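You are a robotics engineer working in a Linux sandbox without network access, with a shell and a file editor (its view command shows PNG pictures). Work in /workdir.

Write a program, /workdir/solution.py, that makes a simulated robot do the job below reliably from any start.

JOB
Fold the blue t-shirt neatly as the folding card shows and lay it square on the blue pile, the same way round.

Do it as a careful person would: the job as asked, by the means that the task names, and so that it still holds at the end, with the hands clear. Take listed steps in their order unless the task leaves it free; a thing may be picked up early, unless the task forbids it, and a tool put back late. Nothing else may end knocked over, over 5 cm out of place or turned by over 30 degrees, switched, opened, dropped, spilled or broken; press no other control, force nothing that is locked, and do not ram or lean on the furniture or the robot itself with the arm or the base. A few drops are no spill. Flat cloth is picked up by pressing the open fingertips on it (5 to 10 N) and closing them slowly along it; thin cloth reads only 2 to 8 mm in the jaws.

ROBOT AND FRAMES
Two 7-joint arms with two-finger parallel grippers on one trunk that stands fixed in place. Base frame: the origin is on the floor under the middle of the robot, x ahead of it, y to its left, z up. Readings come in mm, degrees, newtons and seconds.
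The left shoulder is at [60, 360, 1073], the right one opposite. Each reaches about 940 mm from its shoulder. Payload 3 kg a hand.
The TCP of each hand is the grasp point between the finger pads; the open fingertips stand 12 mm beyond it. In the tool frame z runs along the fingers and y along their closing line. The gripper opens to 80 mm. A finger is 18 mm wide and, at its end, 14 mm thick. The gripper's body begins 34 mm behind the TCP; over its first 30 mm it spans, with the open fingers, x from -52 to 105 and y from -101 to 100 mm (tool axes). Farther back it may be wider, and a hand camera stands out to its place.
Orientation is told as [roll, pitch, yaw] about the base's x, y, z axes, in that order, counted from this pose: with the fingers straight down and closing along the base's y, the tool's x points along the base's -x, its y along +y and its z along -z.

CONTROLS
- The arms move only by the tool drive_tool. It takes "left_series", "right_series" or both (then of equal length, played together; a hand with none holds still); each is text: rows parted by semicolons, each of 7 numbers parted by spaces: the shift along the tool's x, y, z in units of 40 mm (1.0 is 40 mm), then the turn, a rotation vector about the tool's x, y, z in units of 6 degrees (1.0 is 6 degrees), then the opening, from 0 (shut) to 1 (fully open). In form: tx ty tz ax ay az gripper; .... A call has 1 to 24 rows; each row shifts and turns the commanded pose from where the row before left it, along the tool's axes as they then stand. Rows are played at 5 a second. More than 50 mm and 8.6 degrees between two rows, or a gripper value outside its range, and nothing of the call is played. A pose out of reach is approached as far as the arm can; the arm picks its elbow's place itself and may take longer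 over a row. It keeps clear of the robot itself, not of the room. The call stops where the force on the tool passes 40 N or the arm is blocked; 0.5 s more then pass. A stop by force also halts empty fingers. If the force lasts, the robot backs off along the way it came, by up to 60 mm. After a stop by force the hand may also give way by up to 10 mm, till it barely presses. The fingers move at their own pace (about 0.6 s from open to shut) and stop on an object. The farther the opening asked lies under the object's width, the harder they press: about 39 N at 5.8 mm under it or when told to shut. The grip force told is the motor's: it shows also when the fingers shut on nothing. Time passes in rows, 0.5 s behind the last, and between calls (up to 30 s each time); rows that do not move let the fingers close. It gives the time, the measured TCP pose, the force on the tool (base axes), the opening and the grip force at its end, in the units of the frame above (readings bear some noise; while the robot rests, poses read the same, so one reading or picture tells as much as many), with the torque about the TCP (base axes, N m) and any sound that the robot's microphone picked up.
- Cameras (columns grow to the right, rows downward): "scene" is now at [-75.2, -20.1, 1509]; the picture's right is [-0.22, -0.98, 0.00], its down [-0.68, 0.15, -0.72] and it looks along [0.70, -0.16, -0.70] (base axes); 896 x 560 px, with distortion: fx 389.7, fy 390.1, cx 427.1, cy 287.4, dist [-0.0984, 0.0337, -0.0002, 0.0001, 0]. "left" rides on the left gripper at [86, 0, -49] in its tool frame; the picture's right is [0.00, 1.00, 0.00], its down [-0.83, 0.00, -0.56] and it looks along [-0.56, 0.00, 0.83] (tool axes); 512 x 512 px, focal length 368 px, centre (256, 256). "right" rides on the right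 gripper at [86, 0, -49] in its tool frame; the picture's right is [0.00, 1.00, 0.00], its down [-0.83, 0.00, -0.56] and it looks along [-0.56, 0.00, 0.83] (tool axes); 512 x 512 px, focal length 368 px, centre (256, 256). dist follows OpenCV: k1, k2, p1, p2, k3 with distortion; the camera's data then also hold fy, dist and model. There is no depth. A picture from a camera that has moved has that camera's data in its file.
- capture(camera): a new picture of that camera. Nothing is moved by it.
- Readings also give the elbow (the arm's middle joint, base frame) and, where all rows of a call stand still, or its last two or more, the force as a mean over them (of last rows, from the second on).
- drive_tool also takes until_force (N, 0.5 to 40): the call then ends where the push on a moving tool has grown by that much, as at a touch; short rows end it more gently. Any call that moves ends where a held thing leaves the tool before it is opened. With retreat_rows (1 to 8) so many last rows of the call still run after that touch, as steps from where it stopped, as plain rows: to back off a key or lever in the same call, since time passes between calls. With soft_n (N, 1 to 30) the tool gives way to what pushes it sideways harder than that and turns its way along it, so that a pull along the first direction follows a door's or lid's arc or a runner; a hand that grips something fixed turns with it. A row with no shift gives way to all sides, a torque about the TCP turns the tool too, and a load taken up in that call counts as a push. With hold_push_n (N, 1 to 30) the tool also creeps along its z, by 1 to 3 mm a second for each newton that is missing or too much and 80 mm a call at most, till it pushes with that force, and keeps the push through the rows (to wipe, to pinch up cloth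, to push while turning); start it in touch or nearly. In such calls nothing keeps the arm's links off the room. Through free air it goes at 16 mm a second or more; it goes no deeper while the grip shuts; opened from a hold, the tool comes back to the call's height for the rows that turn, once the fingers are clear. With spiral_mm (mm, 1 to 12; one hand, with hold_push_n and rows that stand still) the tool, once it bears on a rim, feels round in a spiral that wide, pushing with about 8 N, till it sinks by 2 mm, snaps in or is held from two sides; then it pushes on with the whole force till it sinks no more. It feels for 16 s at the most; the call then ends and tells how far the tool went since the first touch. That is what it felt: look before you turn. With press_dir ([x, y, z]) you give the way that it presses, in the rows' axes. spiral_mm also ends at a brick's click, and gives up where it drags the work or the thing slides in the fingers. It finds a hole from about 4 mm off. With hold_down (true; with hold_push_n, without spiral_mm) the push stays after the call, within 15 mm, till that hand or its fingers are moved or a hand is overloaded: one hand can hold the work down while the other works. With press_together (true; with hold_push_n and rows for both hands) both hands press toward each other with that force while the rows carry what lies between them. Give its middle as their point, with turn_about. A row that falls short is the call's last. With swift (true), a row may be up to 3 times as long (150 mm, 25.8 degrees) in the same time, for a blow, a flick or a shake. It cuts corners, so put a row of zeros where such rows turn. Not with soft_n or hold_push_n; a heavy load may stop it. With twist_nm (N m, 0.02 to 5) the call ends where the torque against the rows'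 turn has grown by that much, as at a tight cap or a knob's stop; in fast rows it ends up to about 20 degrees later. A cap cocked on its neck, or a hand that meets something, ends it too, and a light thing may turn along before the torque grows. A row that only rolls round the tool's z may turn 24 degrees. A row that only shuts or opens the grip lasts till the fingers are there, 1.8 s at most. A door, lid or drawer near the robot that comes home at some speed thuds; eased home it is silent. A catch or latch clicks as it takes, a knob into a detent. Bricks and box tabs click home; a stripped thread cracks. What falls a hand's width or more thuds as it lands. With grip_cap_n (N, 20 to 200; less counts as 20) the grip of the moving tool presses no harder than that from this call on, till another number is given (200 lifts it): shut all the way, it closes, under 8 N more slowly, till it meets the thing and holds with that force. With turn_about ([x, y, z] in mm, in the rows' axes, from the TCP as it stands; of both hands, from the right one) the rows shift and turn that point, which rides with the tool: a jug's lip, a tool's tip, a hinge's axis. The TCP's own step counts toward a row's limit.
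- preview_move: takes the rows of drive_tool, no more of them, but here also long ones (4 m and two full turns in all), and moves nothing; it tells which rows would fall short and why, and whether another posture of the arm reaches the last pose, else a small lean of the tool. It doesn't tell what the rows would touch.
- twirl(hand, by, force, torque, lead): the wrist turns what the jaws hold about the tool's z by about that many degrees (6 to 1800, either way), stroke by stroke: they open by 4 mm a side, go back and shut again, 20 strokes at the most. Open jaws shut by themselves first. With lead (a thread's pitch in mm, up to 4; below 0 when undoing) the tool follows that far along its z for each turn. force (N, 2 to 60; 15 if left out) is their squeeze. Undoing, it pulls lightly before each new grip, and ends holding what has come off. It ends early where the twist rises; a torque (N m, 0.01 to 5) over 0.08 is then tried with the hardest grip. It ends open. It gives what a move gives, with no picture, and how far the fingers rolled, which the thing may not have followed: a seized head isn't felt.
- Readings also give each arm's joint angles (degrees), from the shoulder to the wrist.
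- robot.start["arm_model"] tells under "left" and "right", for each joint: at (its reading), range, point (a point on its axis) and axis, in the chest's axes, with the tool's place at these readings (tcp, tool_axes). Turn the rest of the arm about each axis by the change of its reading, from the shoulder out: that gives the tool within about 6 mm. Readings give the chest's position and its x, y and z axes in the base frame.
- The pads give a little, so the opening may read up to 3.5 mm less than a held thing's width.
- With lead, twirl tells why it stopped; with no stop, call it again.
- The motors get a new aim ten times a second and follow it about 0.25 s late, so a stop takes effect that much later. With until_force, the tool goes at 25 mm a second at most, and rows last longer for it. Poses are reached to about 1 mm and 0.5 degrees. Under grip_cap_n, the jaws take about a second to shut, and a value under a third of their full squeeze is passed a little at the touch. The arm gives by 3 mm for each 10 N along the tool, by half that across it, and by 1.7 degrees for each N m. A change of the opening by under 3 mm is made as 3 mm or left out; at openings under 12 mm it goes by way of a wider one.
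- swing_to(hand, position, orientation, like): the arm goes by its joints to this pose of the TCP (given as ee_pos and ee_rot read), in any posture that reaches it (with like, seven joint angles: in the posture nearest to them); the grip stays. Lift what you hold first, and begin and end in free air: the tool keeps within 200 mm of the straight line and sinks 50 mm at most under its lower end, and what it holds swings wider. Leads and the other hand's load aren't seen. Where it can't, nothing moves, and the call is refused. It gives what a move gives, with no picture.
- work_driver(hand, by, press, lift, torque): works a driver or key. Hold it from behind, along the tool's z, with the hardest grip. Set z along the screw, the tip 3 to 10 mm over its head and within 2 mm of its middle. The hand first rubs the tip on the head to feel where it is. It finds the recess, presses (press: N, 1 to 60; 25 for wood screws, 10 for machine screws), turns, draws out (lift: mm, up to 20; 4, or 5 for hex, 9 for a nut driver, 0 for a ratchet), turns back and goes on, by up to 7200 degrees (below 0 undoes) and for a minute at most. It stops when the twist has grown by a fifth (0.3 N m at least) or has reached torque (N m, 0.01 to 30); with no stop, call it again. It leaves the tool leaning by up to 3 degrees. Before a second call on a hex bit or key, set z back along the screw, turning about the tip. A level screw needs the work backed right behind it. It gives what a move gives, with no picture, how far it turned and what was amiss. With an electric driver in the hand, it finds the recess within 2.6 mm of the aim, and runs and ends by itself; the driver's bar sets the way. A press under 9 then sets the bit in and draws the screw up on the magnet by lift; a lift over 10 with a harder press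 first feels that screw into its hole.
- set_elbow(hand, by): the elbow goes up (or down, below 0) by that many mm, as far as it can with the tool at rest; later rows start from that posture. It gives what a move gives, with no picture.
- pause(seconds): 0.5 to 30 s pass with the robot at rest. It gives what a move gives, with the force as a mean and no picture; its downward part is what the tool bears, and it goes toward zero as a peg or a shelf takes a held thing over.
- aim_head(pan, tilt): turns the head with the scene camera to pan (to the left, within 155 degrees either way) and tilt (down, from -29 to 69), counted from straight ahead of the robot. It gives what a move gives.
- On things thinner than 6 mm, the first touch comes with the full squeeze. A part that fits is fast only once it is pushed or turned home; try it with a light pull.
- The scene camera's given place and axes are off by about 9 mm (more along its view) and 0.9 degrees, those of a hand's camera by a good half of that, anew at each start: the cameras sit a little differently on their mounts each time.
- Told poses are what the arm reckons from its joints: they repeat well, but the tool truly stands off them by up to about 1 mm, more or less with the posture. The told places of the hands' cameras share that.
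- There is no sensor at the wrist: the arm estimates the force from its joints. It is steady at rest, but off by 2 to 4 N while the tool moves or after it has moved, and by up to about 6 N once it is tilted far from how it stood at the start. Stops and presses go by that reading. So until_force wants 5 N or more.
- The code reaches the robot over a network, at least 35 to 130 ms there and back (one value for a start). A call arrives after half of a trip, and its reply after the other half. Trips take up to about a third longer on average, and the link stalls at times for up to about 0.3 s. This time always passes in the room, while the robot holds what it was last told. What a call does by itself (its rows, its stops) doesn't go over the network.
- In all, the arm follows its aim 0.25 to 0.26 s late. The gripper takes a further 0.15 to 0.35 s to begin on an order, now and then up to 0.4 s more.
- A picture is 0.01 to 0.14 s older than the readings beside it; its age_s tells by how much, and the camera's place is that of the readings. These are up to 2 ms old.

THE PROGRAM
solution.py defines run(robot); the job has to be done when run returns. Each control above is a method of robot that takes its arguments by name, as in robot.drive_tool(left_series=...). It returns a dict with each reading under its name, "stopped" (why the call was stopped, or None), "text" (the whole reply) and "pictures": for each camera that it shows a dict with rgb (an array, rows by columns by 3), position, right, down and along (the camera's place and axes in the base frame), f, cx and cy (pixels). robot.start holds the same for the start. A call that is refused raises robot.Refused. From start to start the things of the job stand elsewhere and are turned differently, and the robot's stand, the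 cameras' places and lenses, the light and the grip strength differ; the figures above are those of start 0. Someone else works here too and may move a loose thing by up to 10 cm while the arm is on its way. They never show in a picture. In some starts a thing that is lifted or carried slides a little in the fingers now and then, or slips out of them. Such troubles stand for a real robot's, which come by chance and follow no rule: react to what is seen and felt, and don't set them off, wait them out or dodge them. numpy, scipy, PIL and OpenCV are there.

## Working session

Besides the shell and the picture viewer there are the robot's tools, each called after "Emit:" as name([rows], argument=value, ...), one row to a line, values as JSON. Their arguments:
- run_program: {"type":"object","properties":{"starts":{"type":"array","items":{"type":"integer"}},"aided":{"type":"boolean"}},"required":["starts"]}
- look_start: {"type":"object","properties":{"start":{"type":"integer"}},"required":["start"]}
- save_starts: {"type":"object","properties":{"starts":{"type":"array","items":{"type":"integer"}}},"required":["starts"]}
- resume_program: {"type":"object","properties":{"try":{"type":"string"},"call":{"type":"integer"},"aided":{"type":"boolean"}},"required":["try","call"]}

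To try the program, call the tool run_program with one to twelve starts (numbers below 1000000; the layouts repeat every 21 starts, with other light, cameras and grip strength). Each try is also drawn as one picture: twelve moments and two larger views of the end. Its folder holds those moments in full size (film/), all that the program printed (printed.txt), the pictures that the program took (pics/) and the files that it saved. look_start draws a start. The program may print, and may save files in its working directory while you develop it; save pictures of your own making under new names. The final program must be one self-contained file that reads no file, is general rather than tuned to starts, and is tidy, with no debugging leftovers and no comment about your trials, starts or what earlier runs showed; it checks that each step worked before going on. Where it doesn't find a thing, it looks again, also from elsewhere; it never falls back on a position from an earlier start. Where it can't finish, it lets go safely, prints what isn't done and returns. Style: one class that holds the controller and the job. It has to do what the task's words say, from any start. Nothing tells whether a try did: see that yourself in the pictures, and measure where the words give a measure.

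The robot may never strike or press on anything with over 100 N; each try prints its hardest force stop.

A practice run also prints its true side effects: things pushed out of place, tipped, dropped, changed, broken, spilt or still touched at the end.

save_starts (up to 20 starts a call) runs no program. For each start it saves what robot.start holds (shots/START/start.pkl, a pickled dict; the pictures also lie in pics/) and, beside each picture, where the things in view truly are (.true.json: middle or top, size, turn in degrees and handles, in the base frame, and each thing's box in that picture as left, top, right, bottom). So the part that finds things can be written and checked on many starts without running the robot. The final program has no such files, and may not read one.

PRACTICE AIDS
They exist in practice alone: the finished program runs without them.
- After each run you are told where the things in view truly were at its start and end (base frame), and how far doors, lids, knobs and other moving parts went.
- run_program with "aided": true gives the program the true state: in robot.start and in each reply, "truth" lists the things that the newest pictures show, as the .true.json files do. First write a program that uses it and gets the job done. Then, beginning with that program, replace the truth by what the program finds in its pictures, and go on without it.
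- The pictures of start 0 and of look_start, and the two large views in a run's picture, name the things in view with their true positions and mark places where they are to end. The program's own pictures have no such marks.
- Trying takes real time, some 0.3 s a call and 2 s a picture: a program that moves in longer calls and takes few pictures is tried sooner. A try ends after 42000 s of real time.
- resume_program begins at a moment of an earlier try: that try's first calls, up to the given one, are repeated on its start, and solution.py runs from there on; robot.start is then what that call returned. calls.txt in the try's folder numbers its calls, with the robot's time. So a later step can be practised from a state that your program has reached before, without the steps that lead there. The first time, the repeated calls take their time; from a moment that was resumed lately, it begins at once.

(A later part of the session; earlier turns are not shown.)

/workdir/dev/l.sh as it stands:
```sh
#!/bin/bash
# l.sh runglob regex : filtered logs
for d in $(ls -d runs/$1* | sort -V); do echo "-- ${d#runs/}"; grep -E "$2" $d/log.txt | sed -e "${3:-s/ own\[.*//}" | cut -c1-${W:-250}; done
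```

View /workdir/pics/a.jpg

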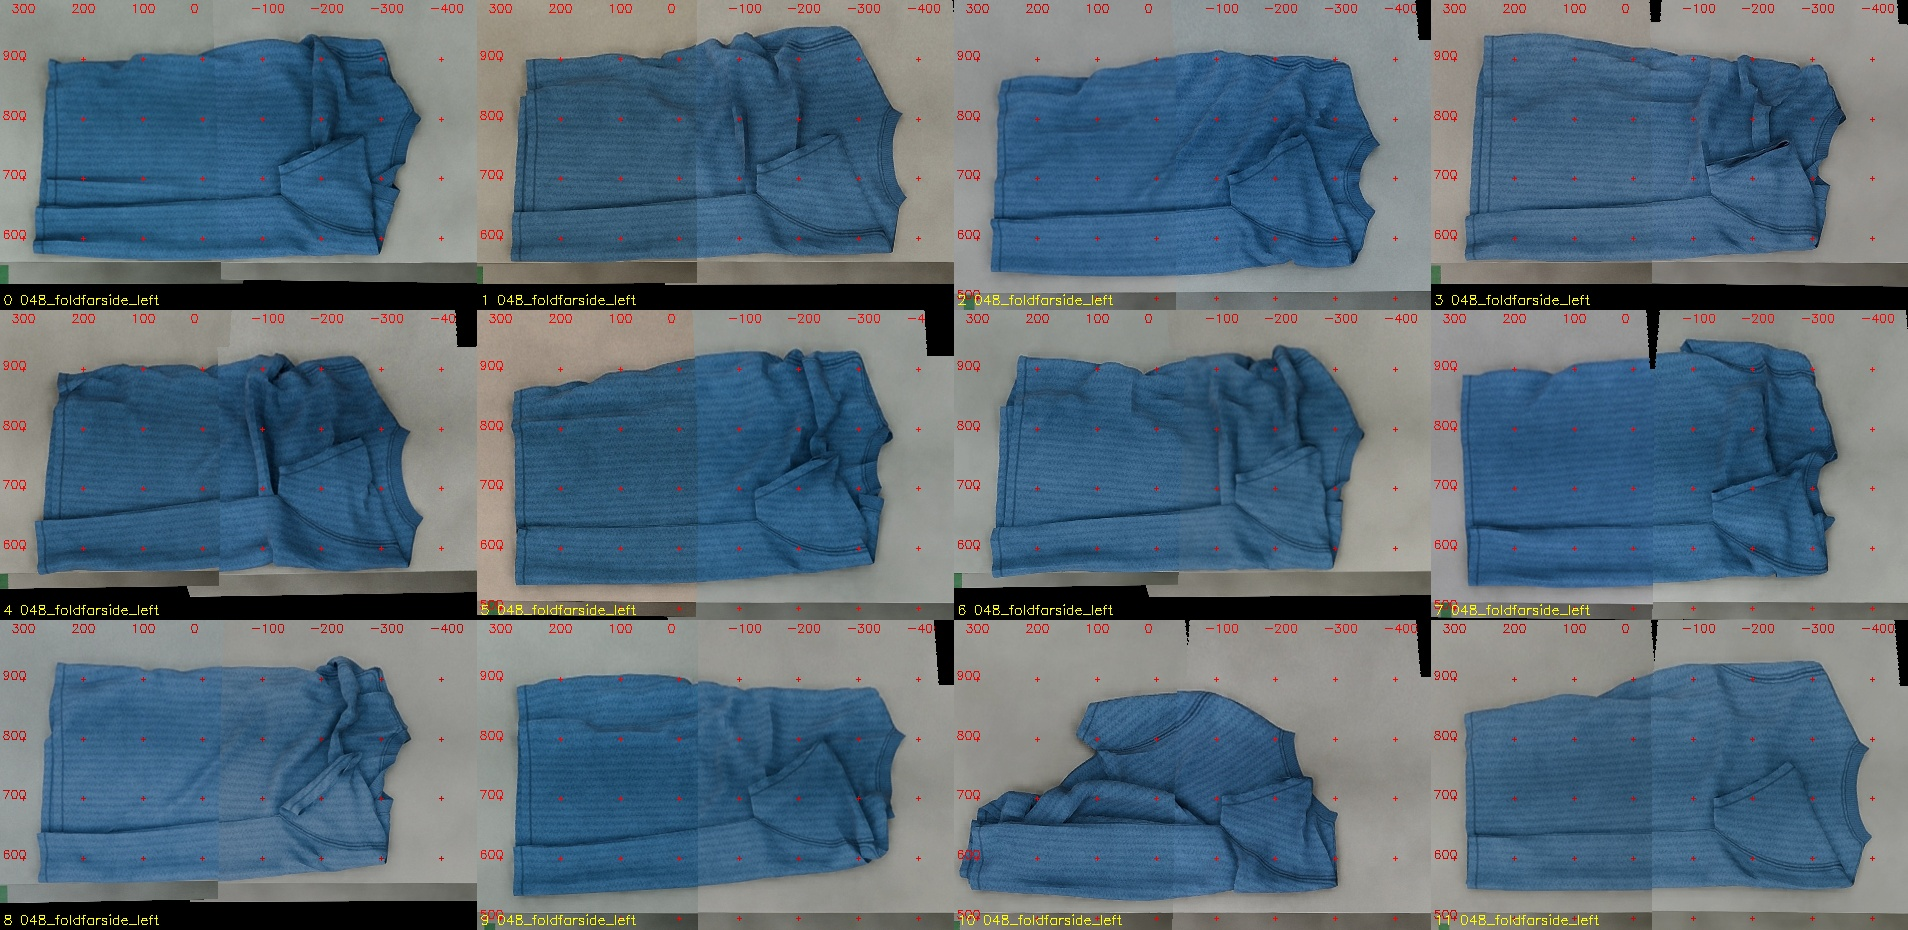

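```bash
cd /workdir; python dev/s.py 017 foldhem+@0 4 270 480,1000,-440,400,746; O=b C=0,560,100,700 python dev/s.py 017_start0,017_start4,017_start7,017_start11,017_start1,017_start8 hanging,tucked,spread_sc 6 300
```

```text
(no output)
```

View /workdir/pics/a.jpg

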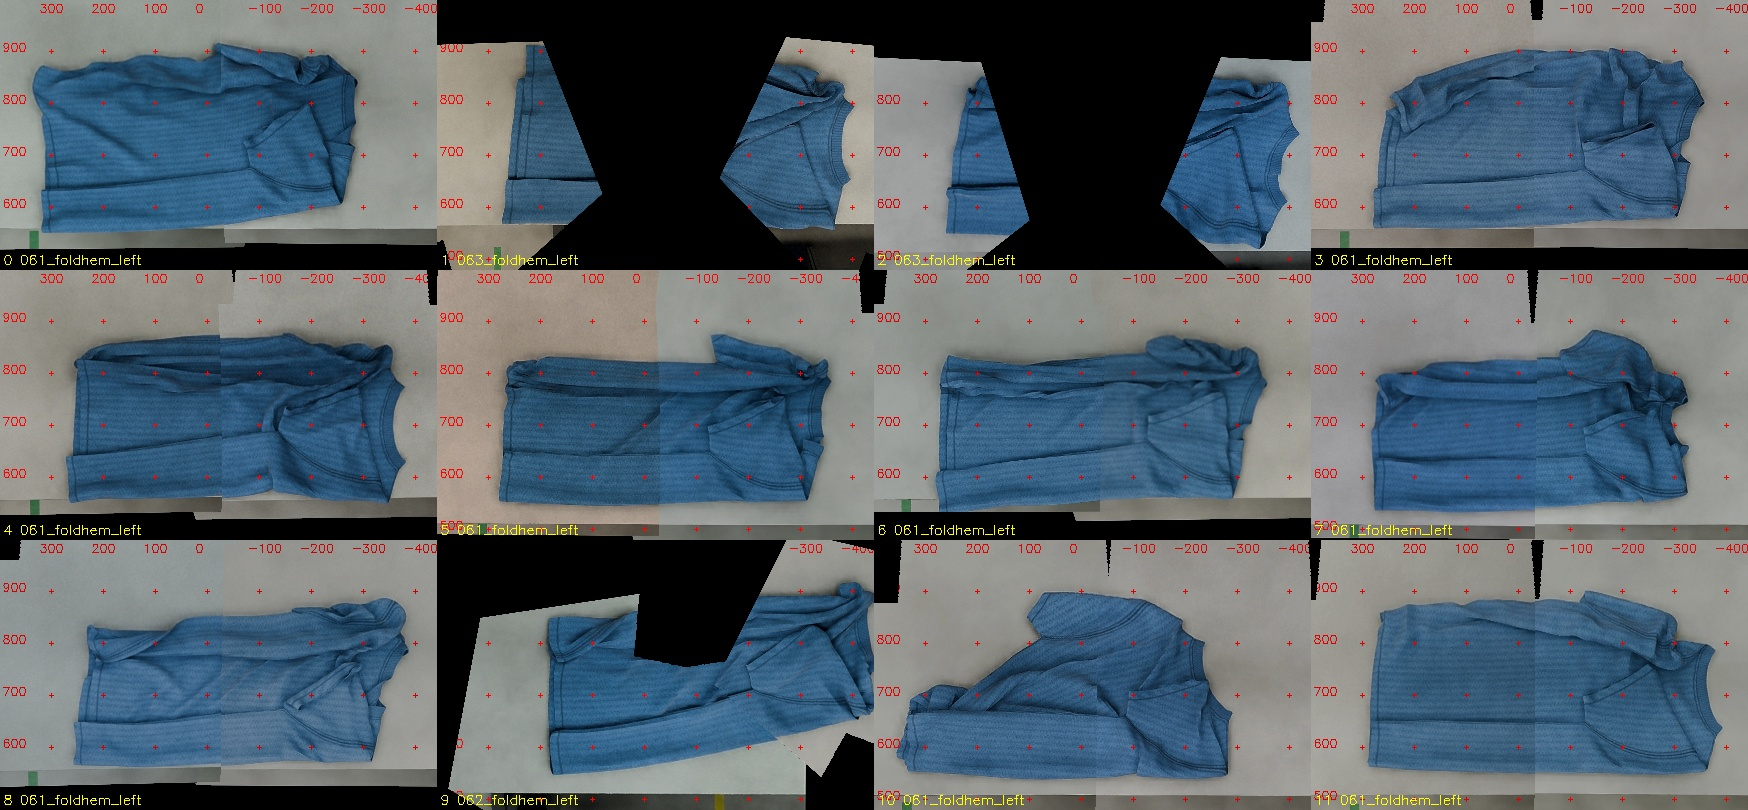

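View /workdir/pics/b.jpg

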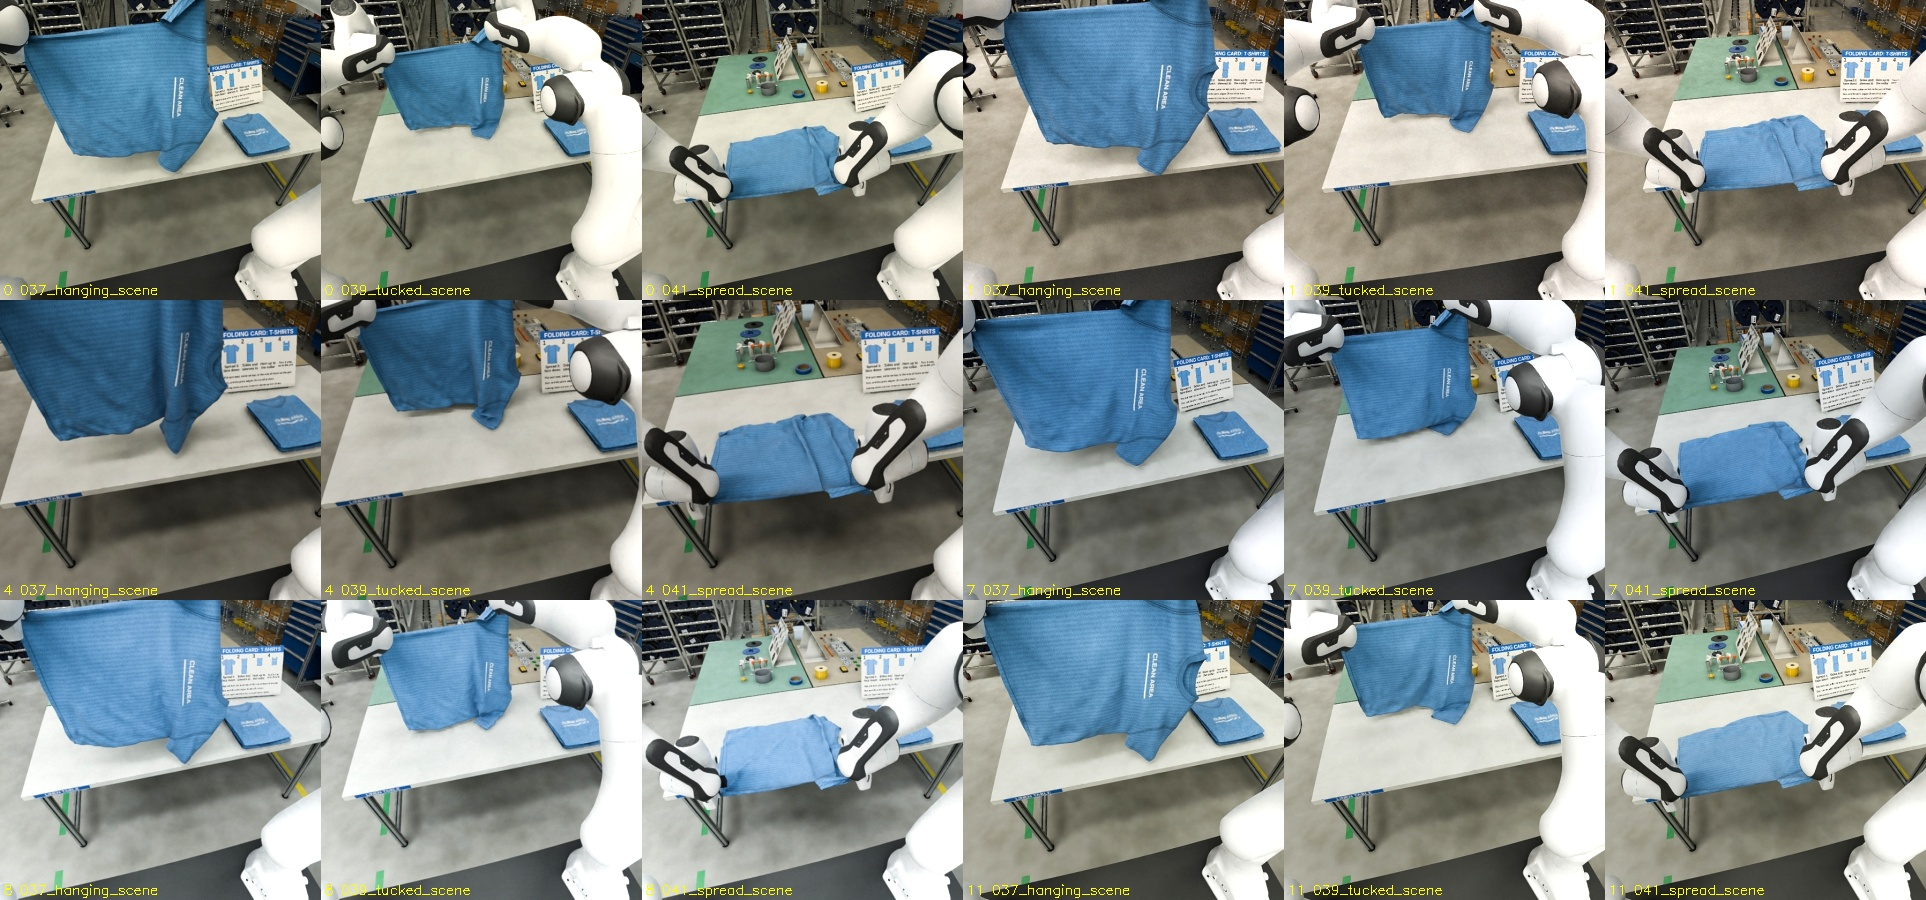

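```bash
cd /workdir; R=017_start0,017_start4,017_start5,017_start6,017_start7,017_start8,017_start11; python dev/s.py $R turnontopile+@0 7 260 480,960,-260,260,750; O=b python dev/s.py $R carried_left,toucheddown_left,laid_left,final_right 8 235; python - <<'E'
import cv2,numpy as np
a=cv2.imread('/workdir/pics/a.jpg'); b=cv2.imread('/workdir/pics/b.jpg'); a=cv2.resize(a,None,fx=b.shape[1]/a.shape[1],fy=b.shape[1]/a.shape[1]); a=a[:,:b.shape[1]]
cv2.imwrite('/workdir/pics/a.jpg',np.vstack([a,b]))
E
```

```text
(no output)
```

View /workdir/pics/a.jpg

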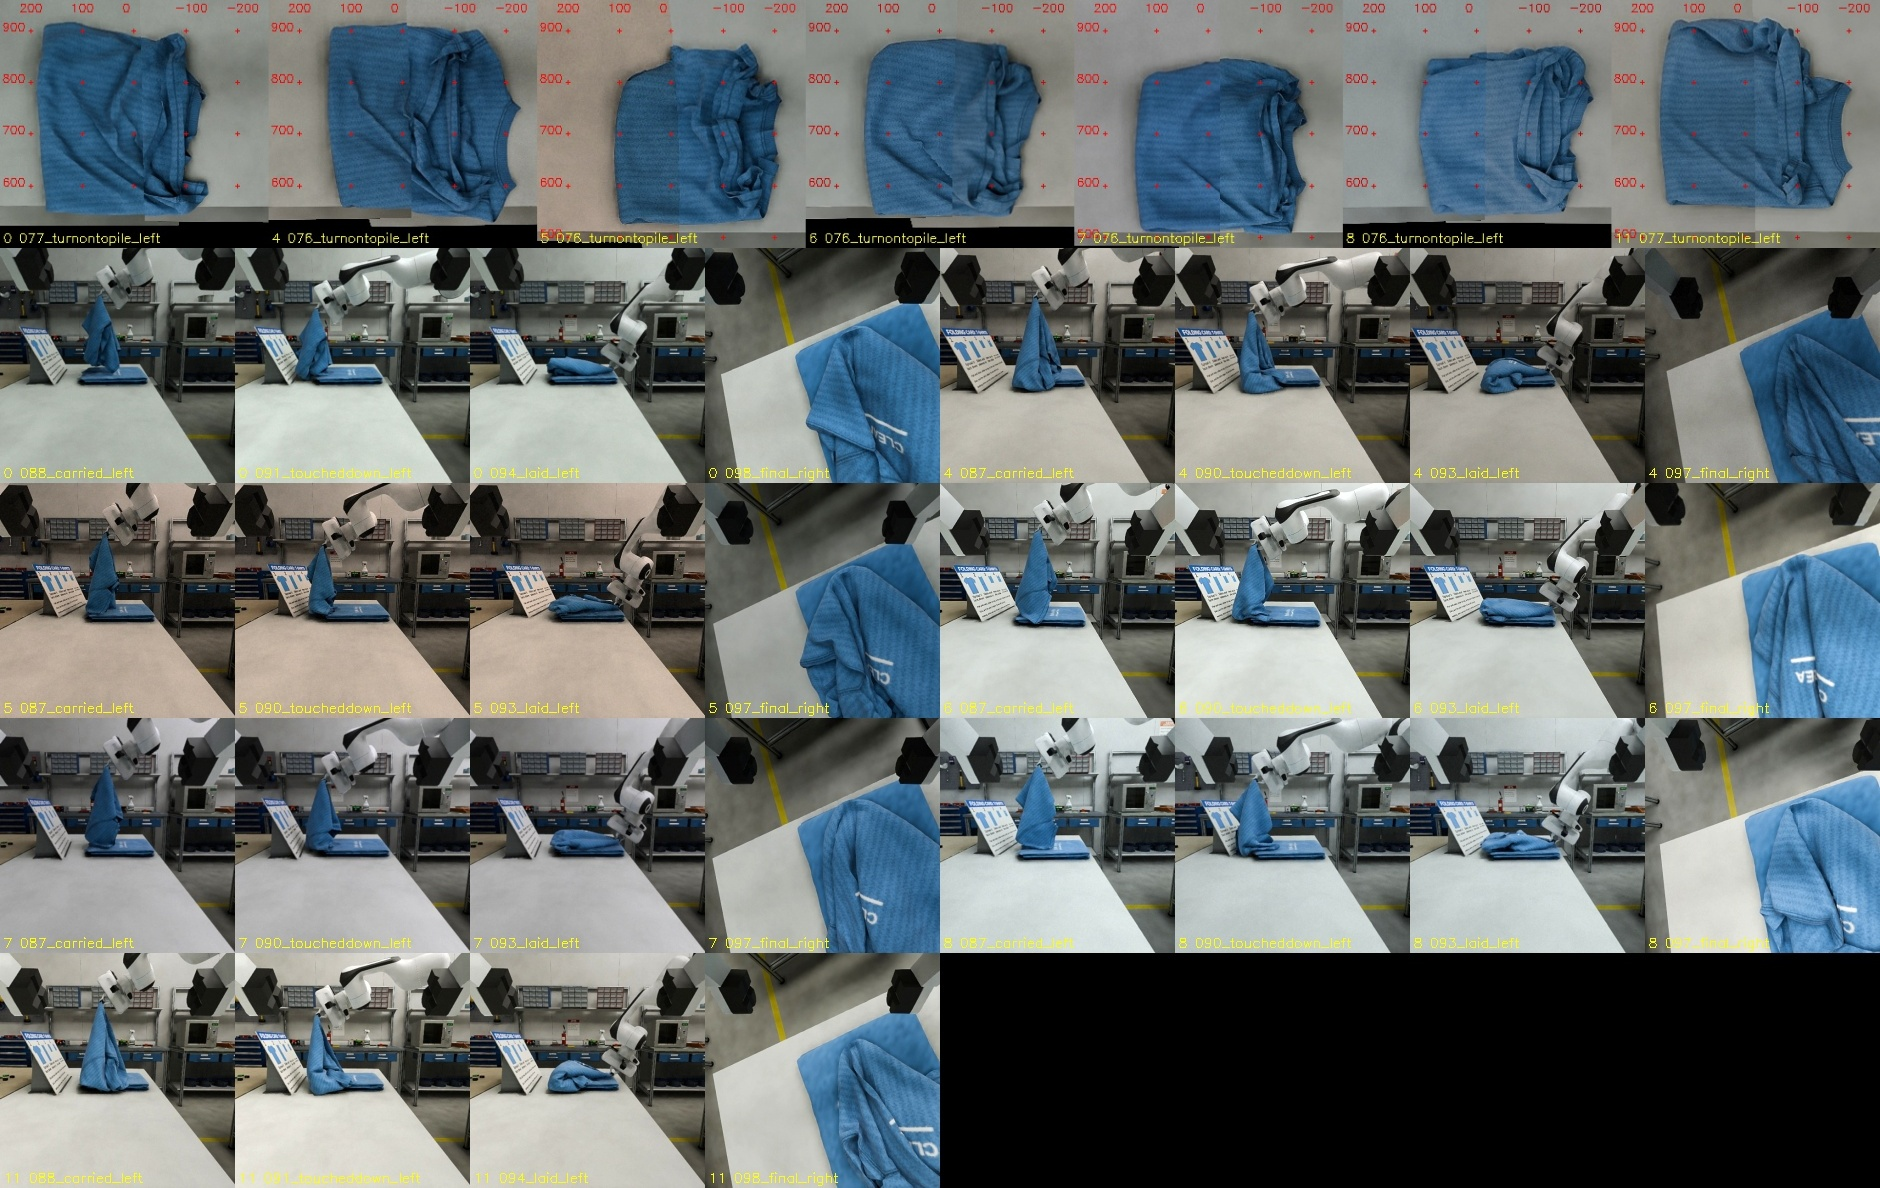

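```bash
cd /workdir
dev/l.sh 017 "== take_side|pressed" 's/ J\[[^ ]*//;s/ R\[[^ ]* w[0-9.]*//;s/neck.*//' | grep -E "^--|take_side|^3[0-9] pressed" | cut -c1-130; python dev/s.py 017 pinched_left@0 6 300
```

```text
-- 017_start0
32 pressed t30.8 L[811,80,759] w30.8 F6,1 @20:43
35 == take_side t37.4 L[811,79,759] w2.7 own[[809,97,747],[795,97,741],[860,-56,771],[632,-204,742]] 
-- 017_start1
32 pressed t27.1 L[824,55,760] w30.8 F4,2 @20:43
35 == take_side t32.6 L[825,54,759] w2.4 own[[822,71,748],[809,74,741],[863,-84,771],[624,-214,742]] 
-- 017_start2
32 pressed t27.2 L[727,39,759] w30.0 F6,2 @20:43
35 == take_side t28.6 L[728,39,759] w3.3 own[[734,64,756],[713,52,741],[770,-99,771],[530,-233,741]] 
-- 017_start3
32 pressed t28.7 L[848,60,761] w30.1 F3,2 @20:43
35 == take_side t34.2 L[849,59,760] w3.0 own[[854,72,744],[833,73,741],[889,-82,771],[639,-212,744]] 
-- 017_start4
32 pressed t32.5 L[780,79,759] w30.1 F2,3 @20:43
35 == take_side t39.1 L[781,79,758] w1.9 own[[779,100,747],[762,99,742],[840,-49,772],[619,-212,741]] 
-- 017_start5
32 pressed t28.5 L[772,5,759] w30.4 F4,-0 @20:43
35 == take_side t34.1 L[773,4,759] w2.7 own[[774,27,755],[757,17,741],[821,-130,771],[591,-279,742]] 
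-- 017_start6
32 pressed t25.9 L[838,68,760] w30.0 F3,4 @20:42
35 == take_side t32.6 L[838,66,760] w1.9 own[[836,81,747],[823,79,741],[886,-73,771],[649,-214,741]] 
-- 017_start7
32 pressed t28.9 L[745,-9,759] w30.2 F5,2 @20:44
35 == take_side t34.5 L[746,-9,758] w3.2 own[[749,17,756],[733,6,741],[786,-146,771],[544,-278,741]] 
-- 017_start8
32 pressed t29.4 L[781,82,759] w30.3 F3,2 @20:42
35 == take_side t40.0 L[781,82,758] w2.0 own[[772,97,746],[759,98,741],[840,-50,771],[619,-214,741]] 
-- 017_start9
32 pressed t33.5 L[775,45,758] w30.2 F4,1 @20:43
35 == take_side t39.2 L[775,45,757] w2.9 own[[771,63,747],[756,61,741],[829,-89,771],[603,-244,742]] 
-- 017_start10
32 pressed t29.9 L[836,40,762] w30.8 F4,1 @20:44
35 == take_side t32.1 L[837,40,761] w4.3 own[[840,55,744],[825,57,741],[880,-102,771],[629,-227,742]] 
-- 017_start11
32 pressed t33.6 L[754,22,760] w30.8 F4,2 @20:43
35 == take_side t39.2 L[754,22,759] w3.0 own[[755,37,759],[744,34,741],[809,-112,771],[582,-272,743]] 
```

View /workdir/pics/a.jpg

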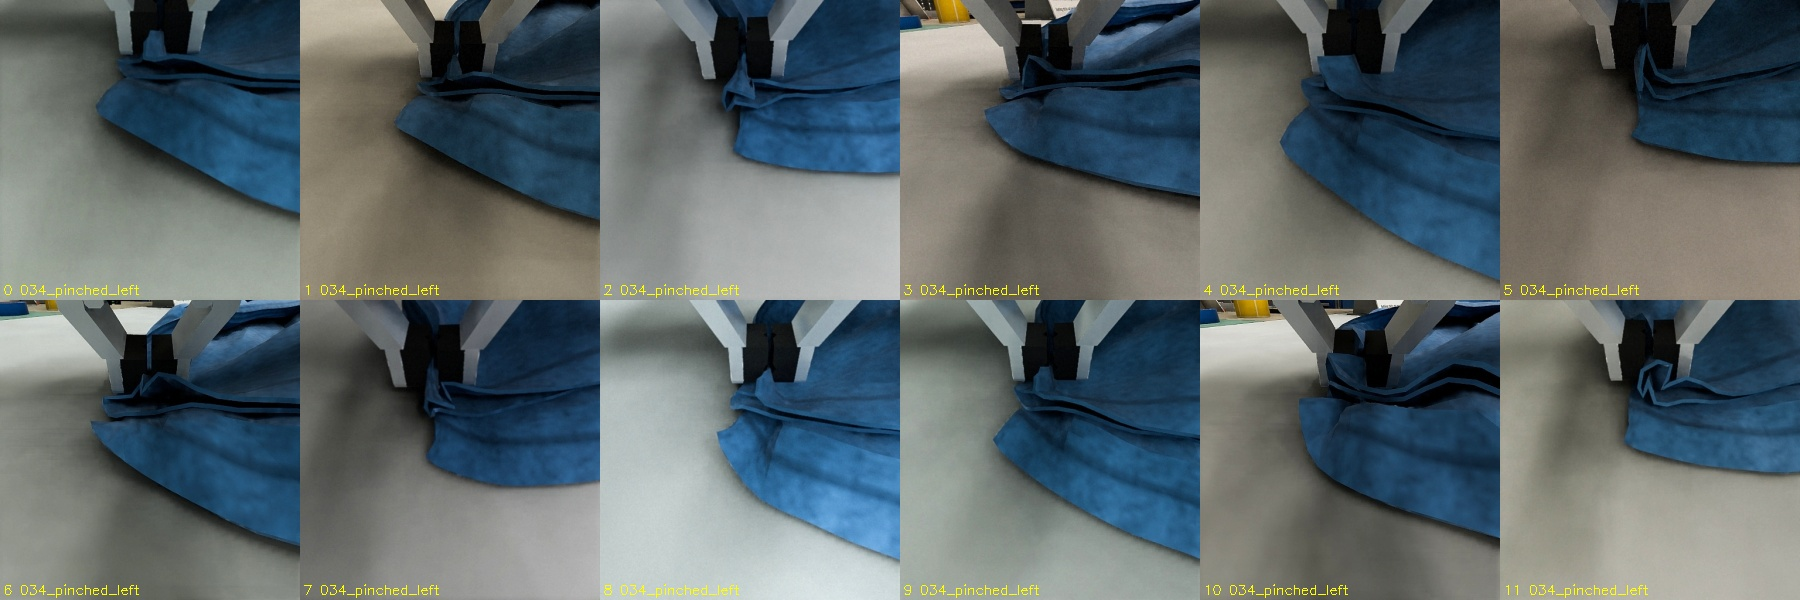

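```bash
cd /workdir; ls; wc -l dev/*.py
```

```text
dev
pics
runs
shots
solution.py
start0
    83 dev/base.py
    69 dev/cal.py
    13 dev/e1.py
    10 dev/e2.py
     7 dev/e3.py
    27 dev/e4.py
    34 dev/e5.py
    11 dev/e6.py
    20 dev/g.py
    60 dev/hook.py
    21 dev/kin.py
    16 dev/r1.py
    31 dev/r2.py
    23 dev/r3.py
     6 dev/r4.py
    35 dev/s.py
   647 dev/sol.py
   647 dev/sol_017.py
    38 dev/st.py
    16 dev/t1.py
    32 dev/tl.py
    13 dev/v.py
  1859 total
```

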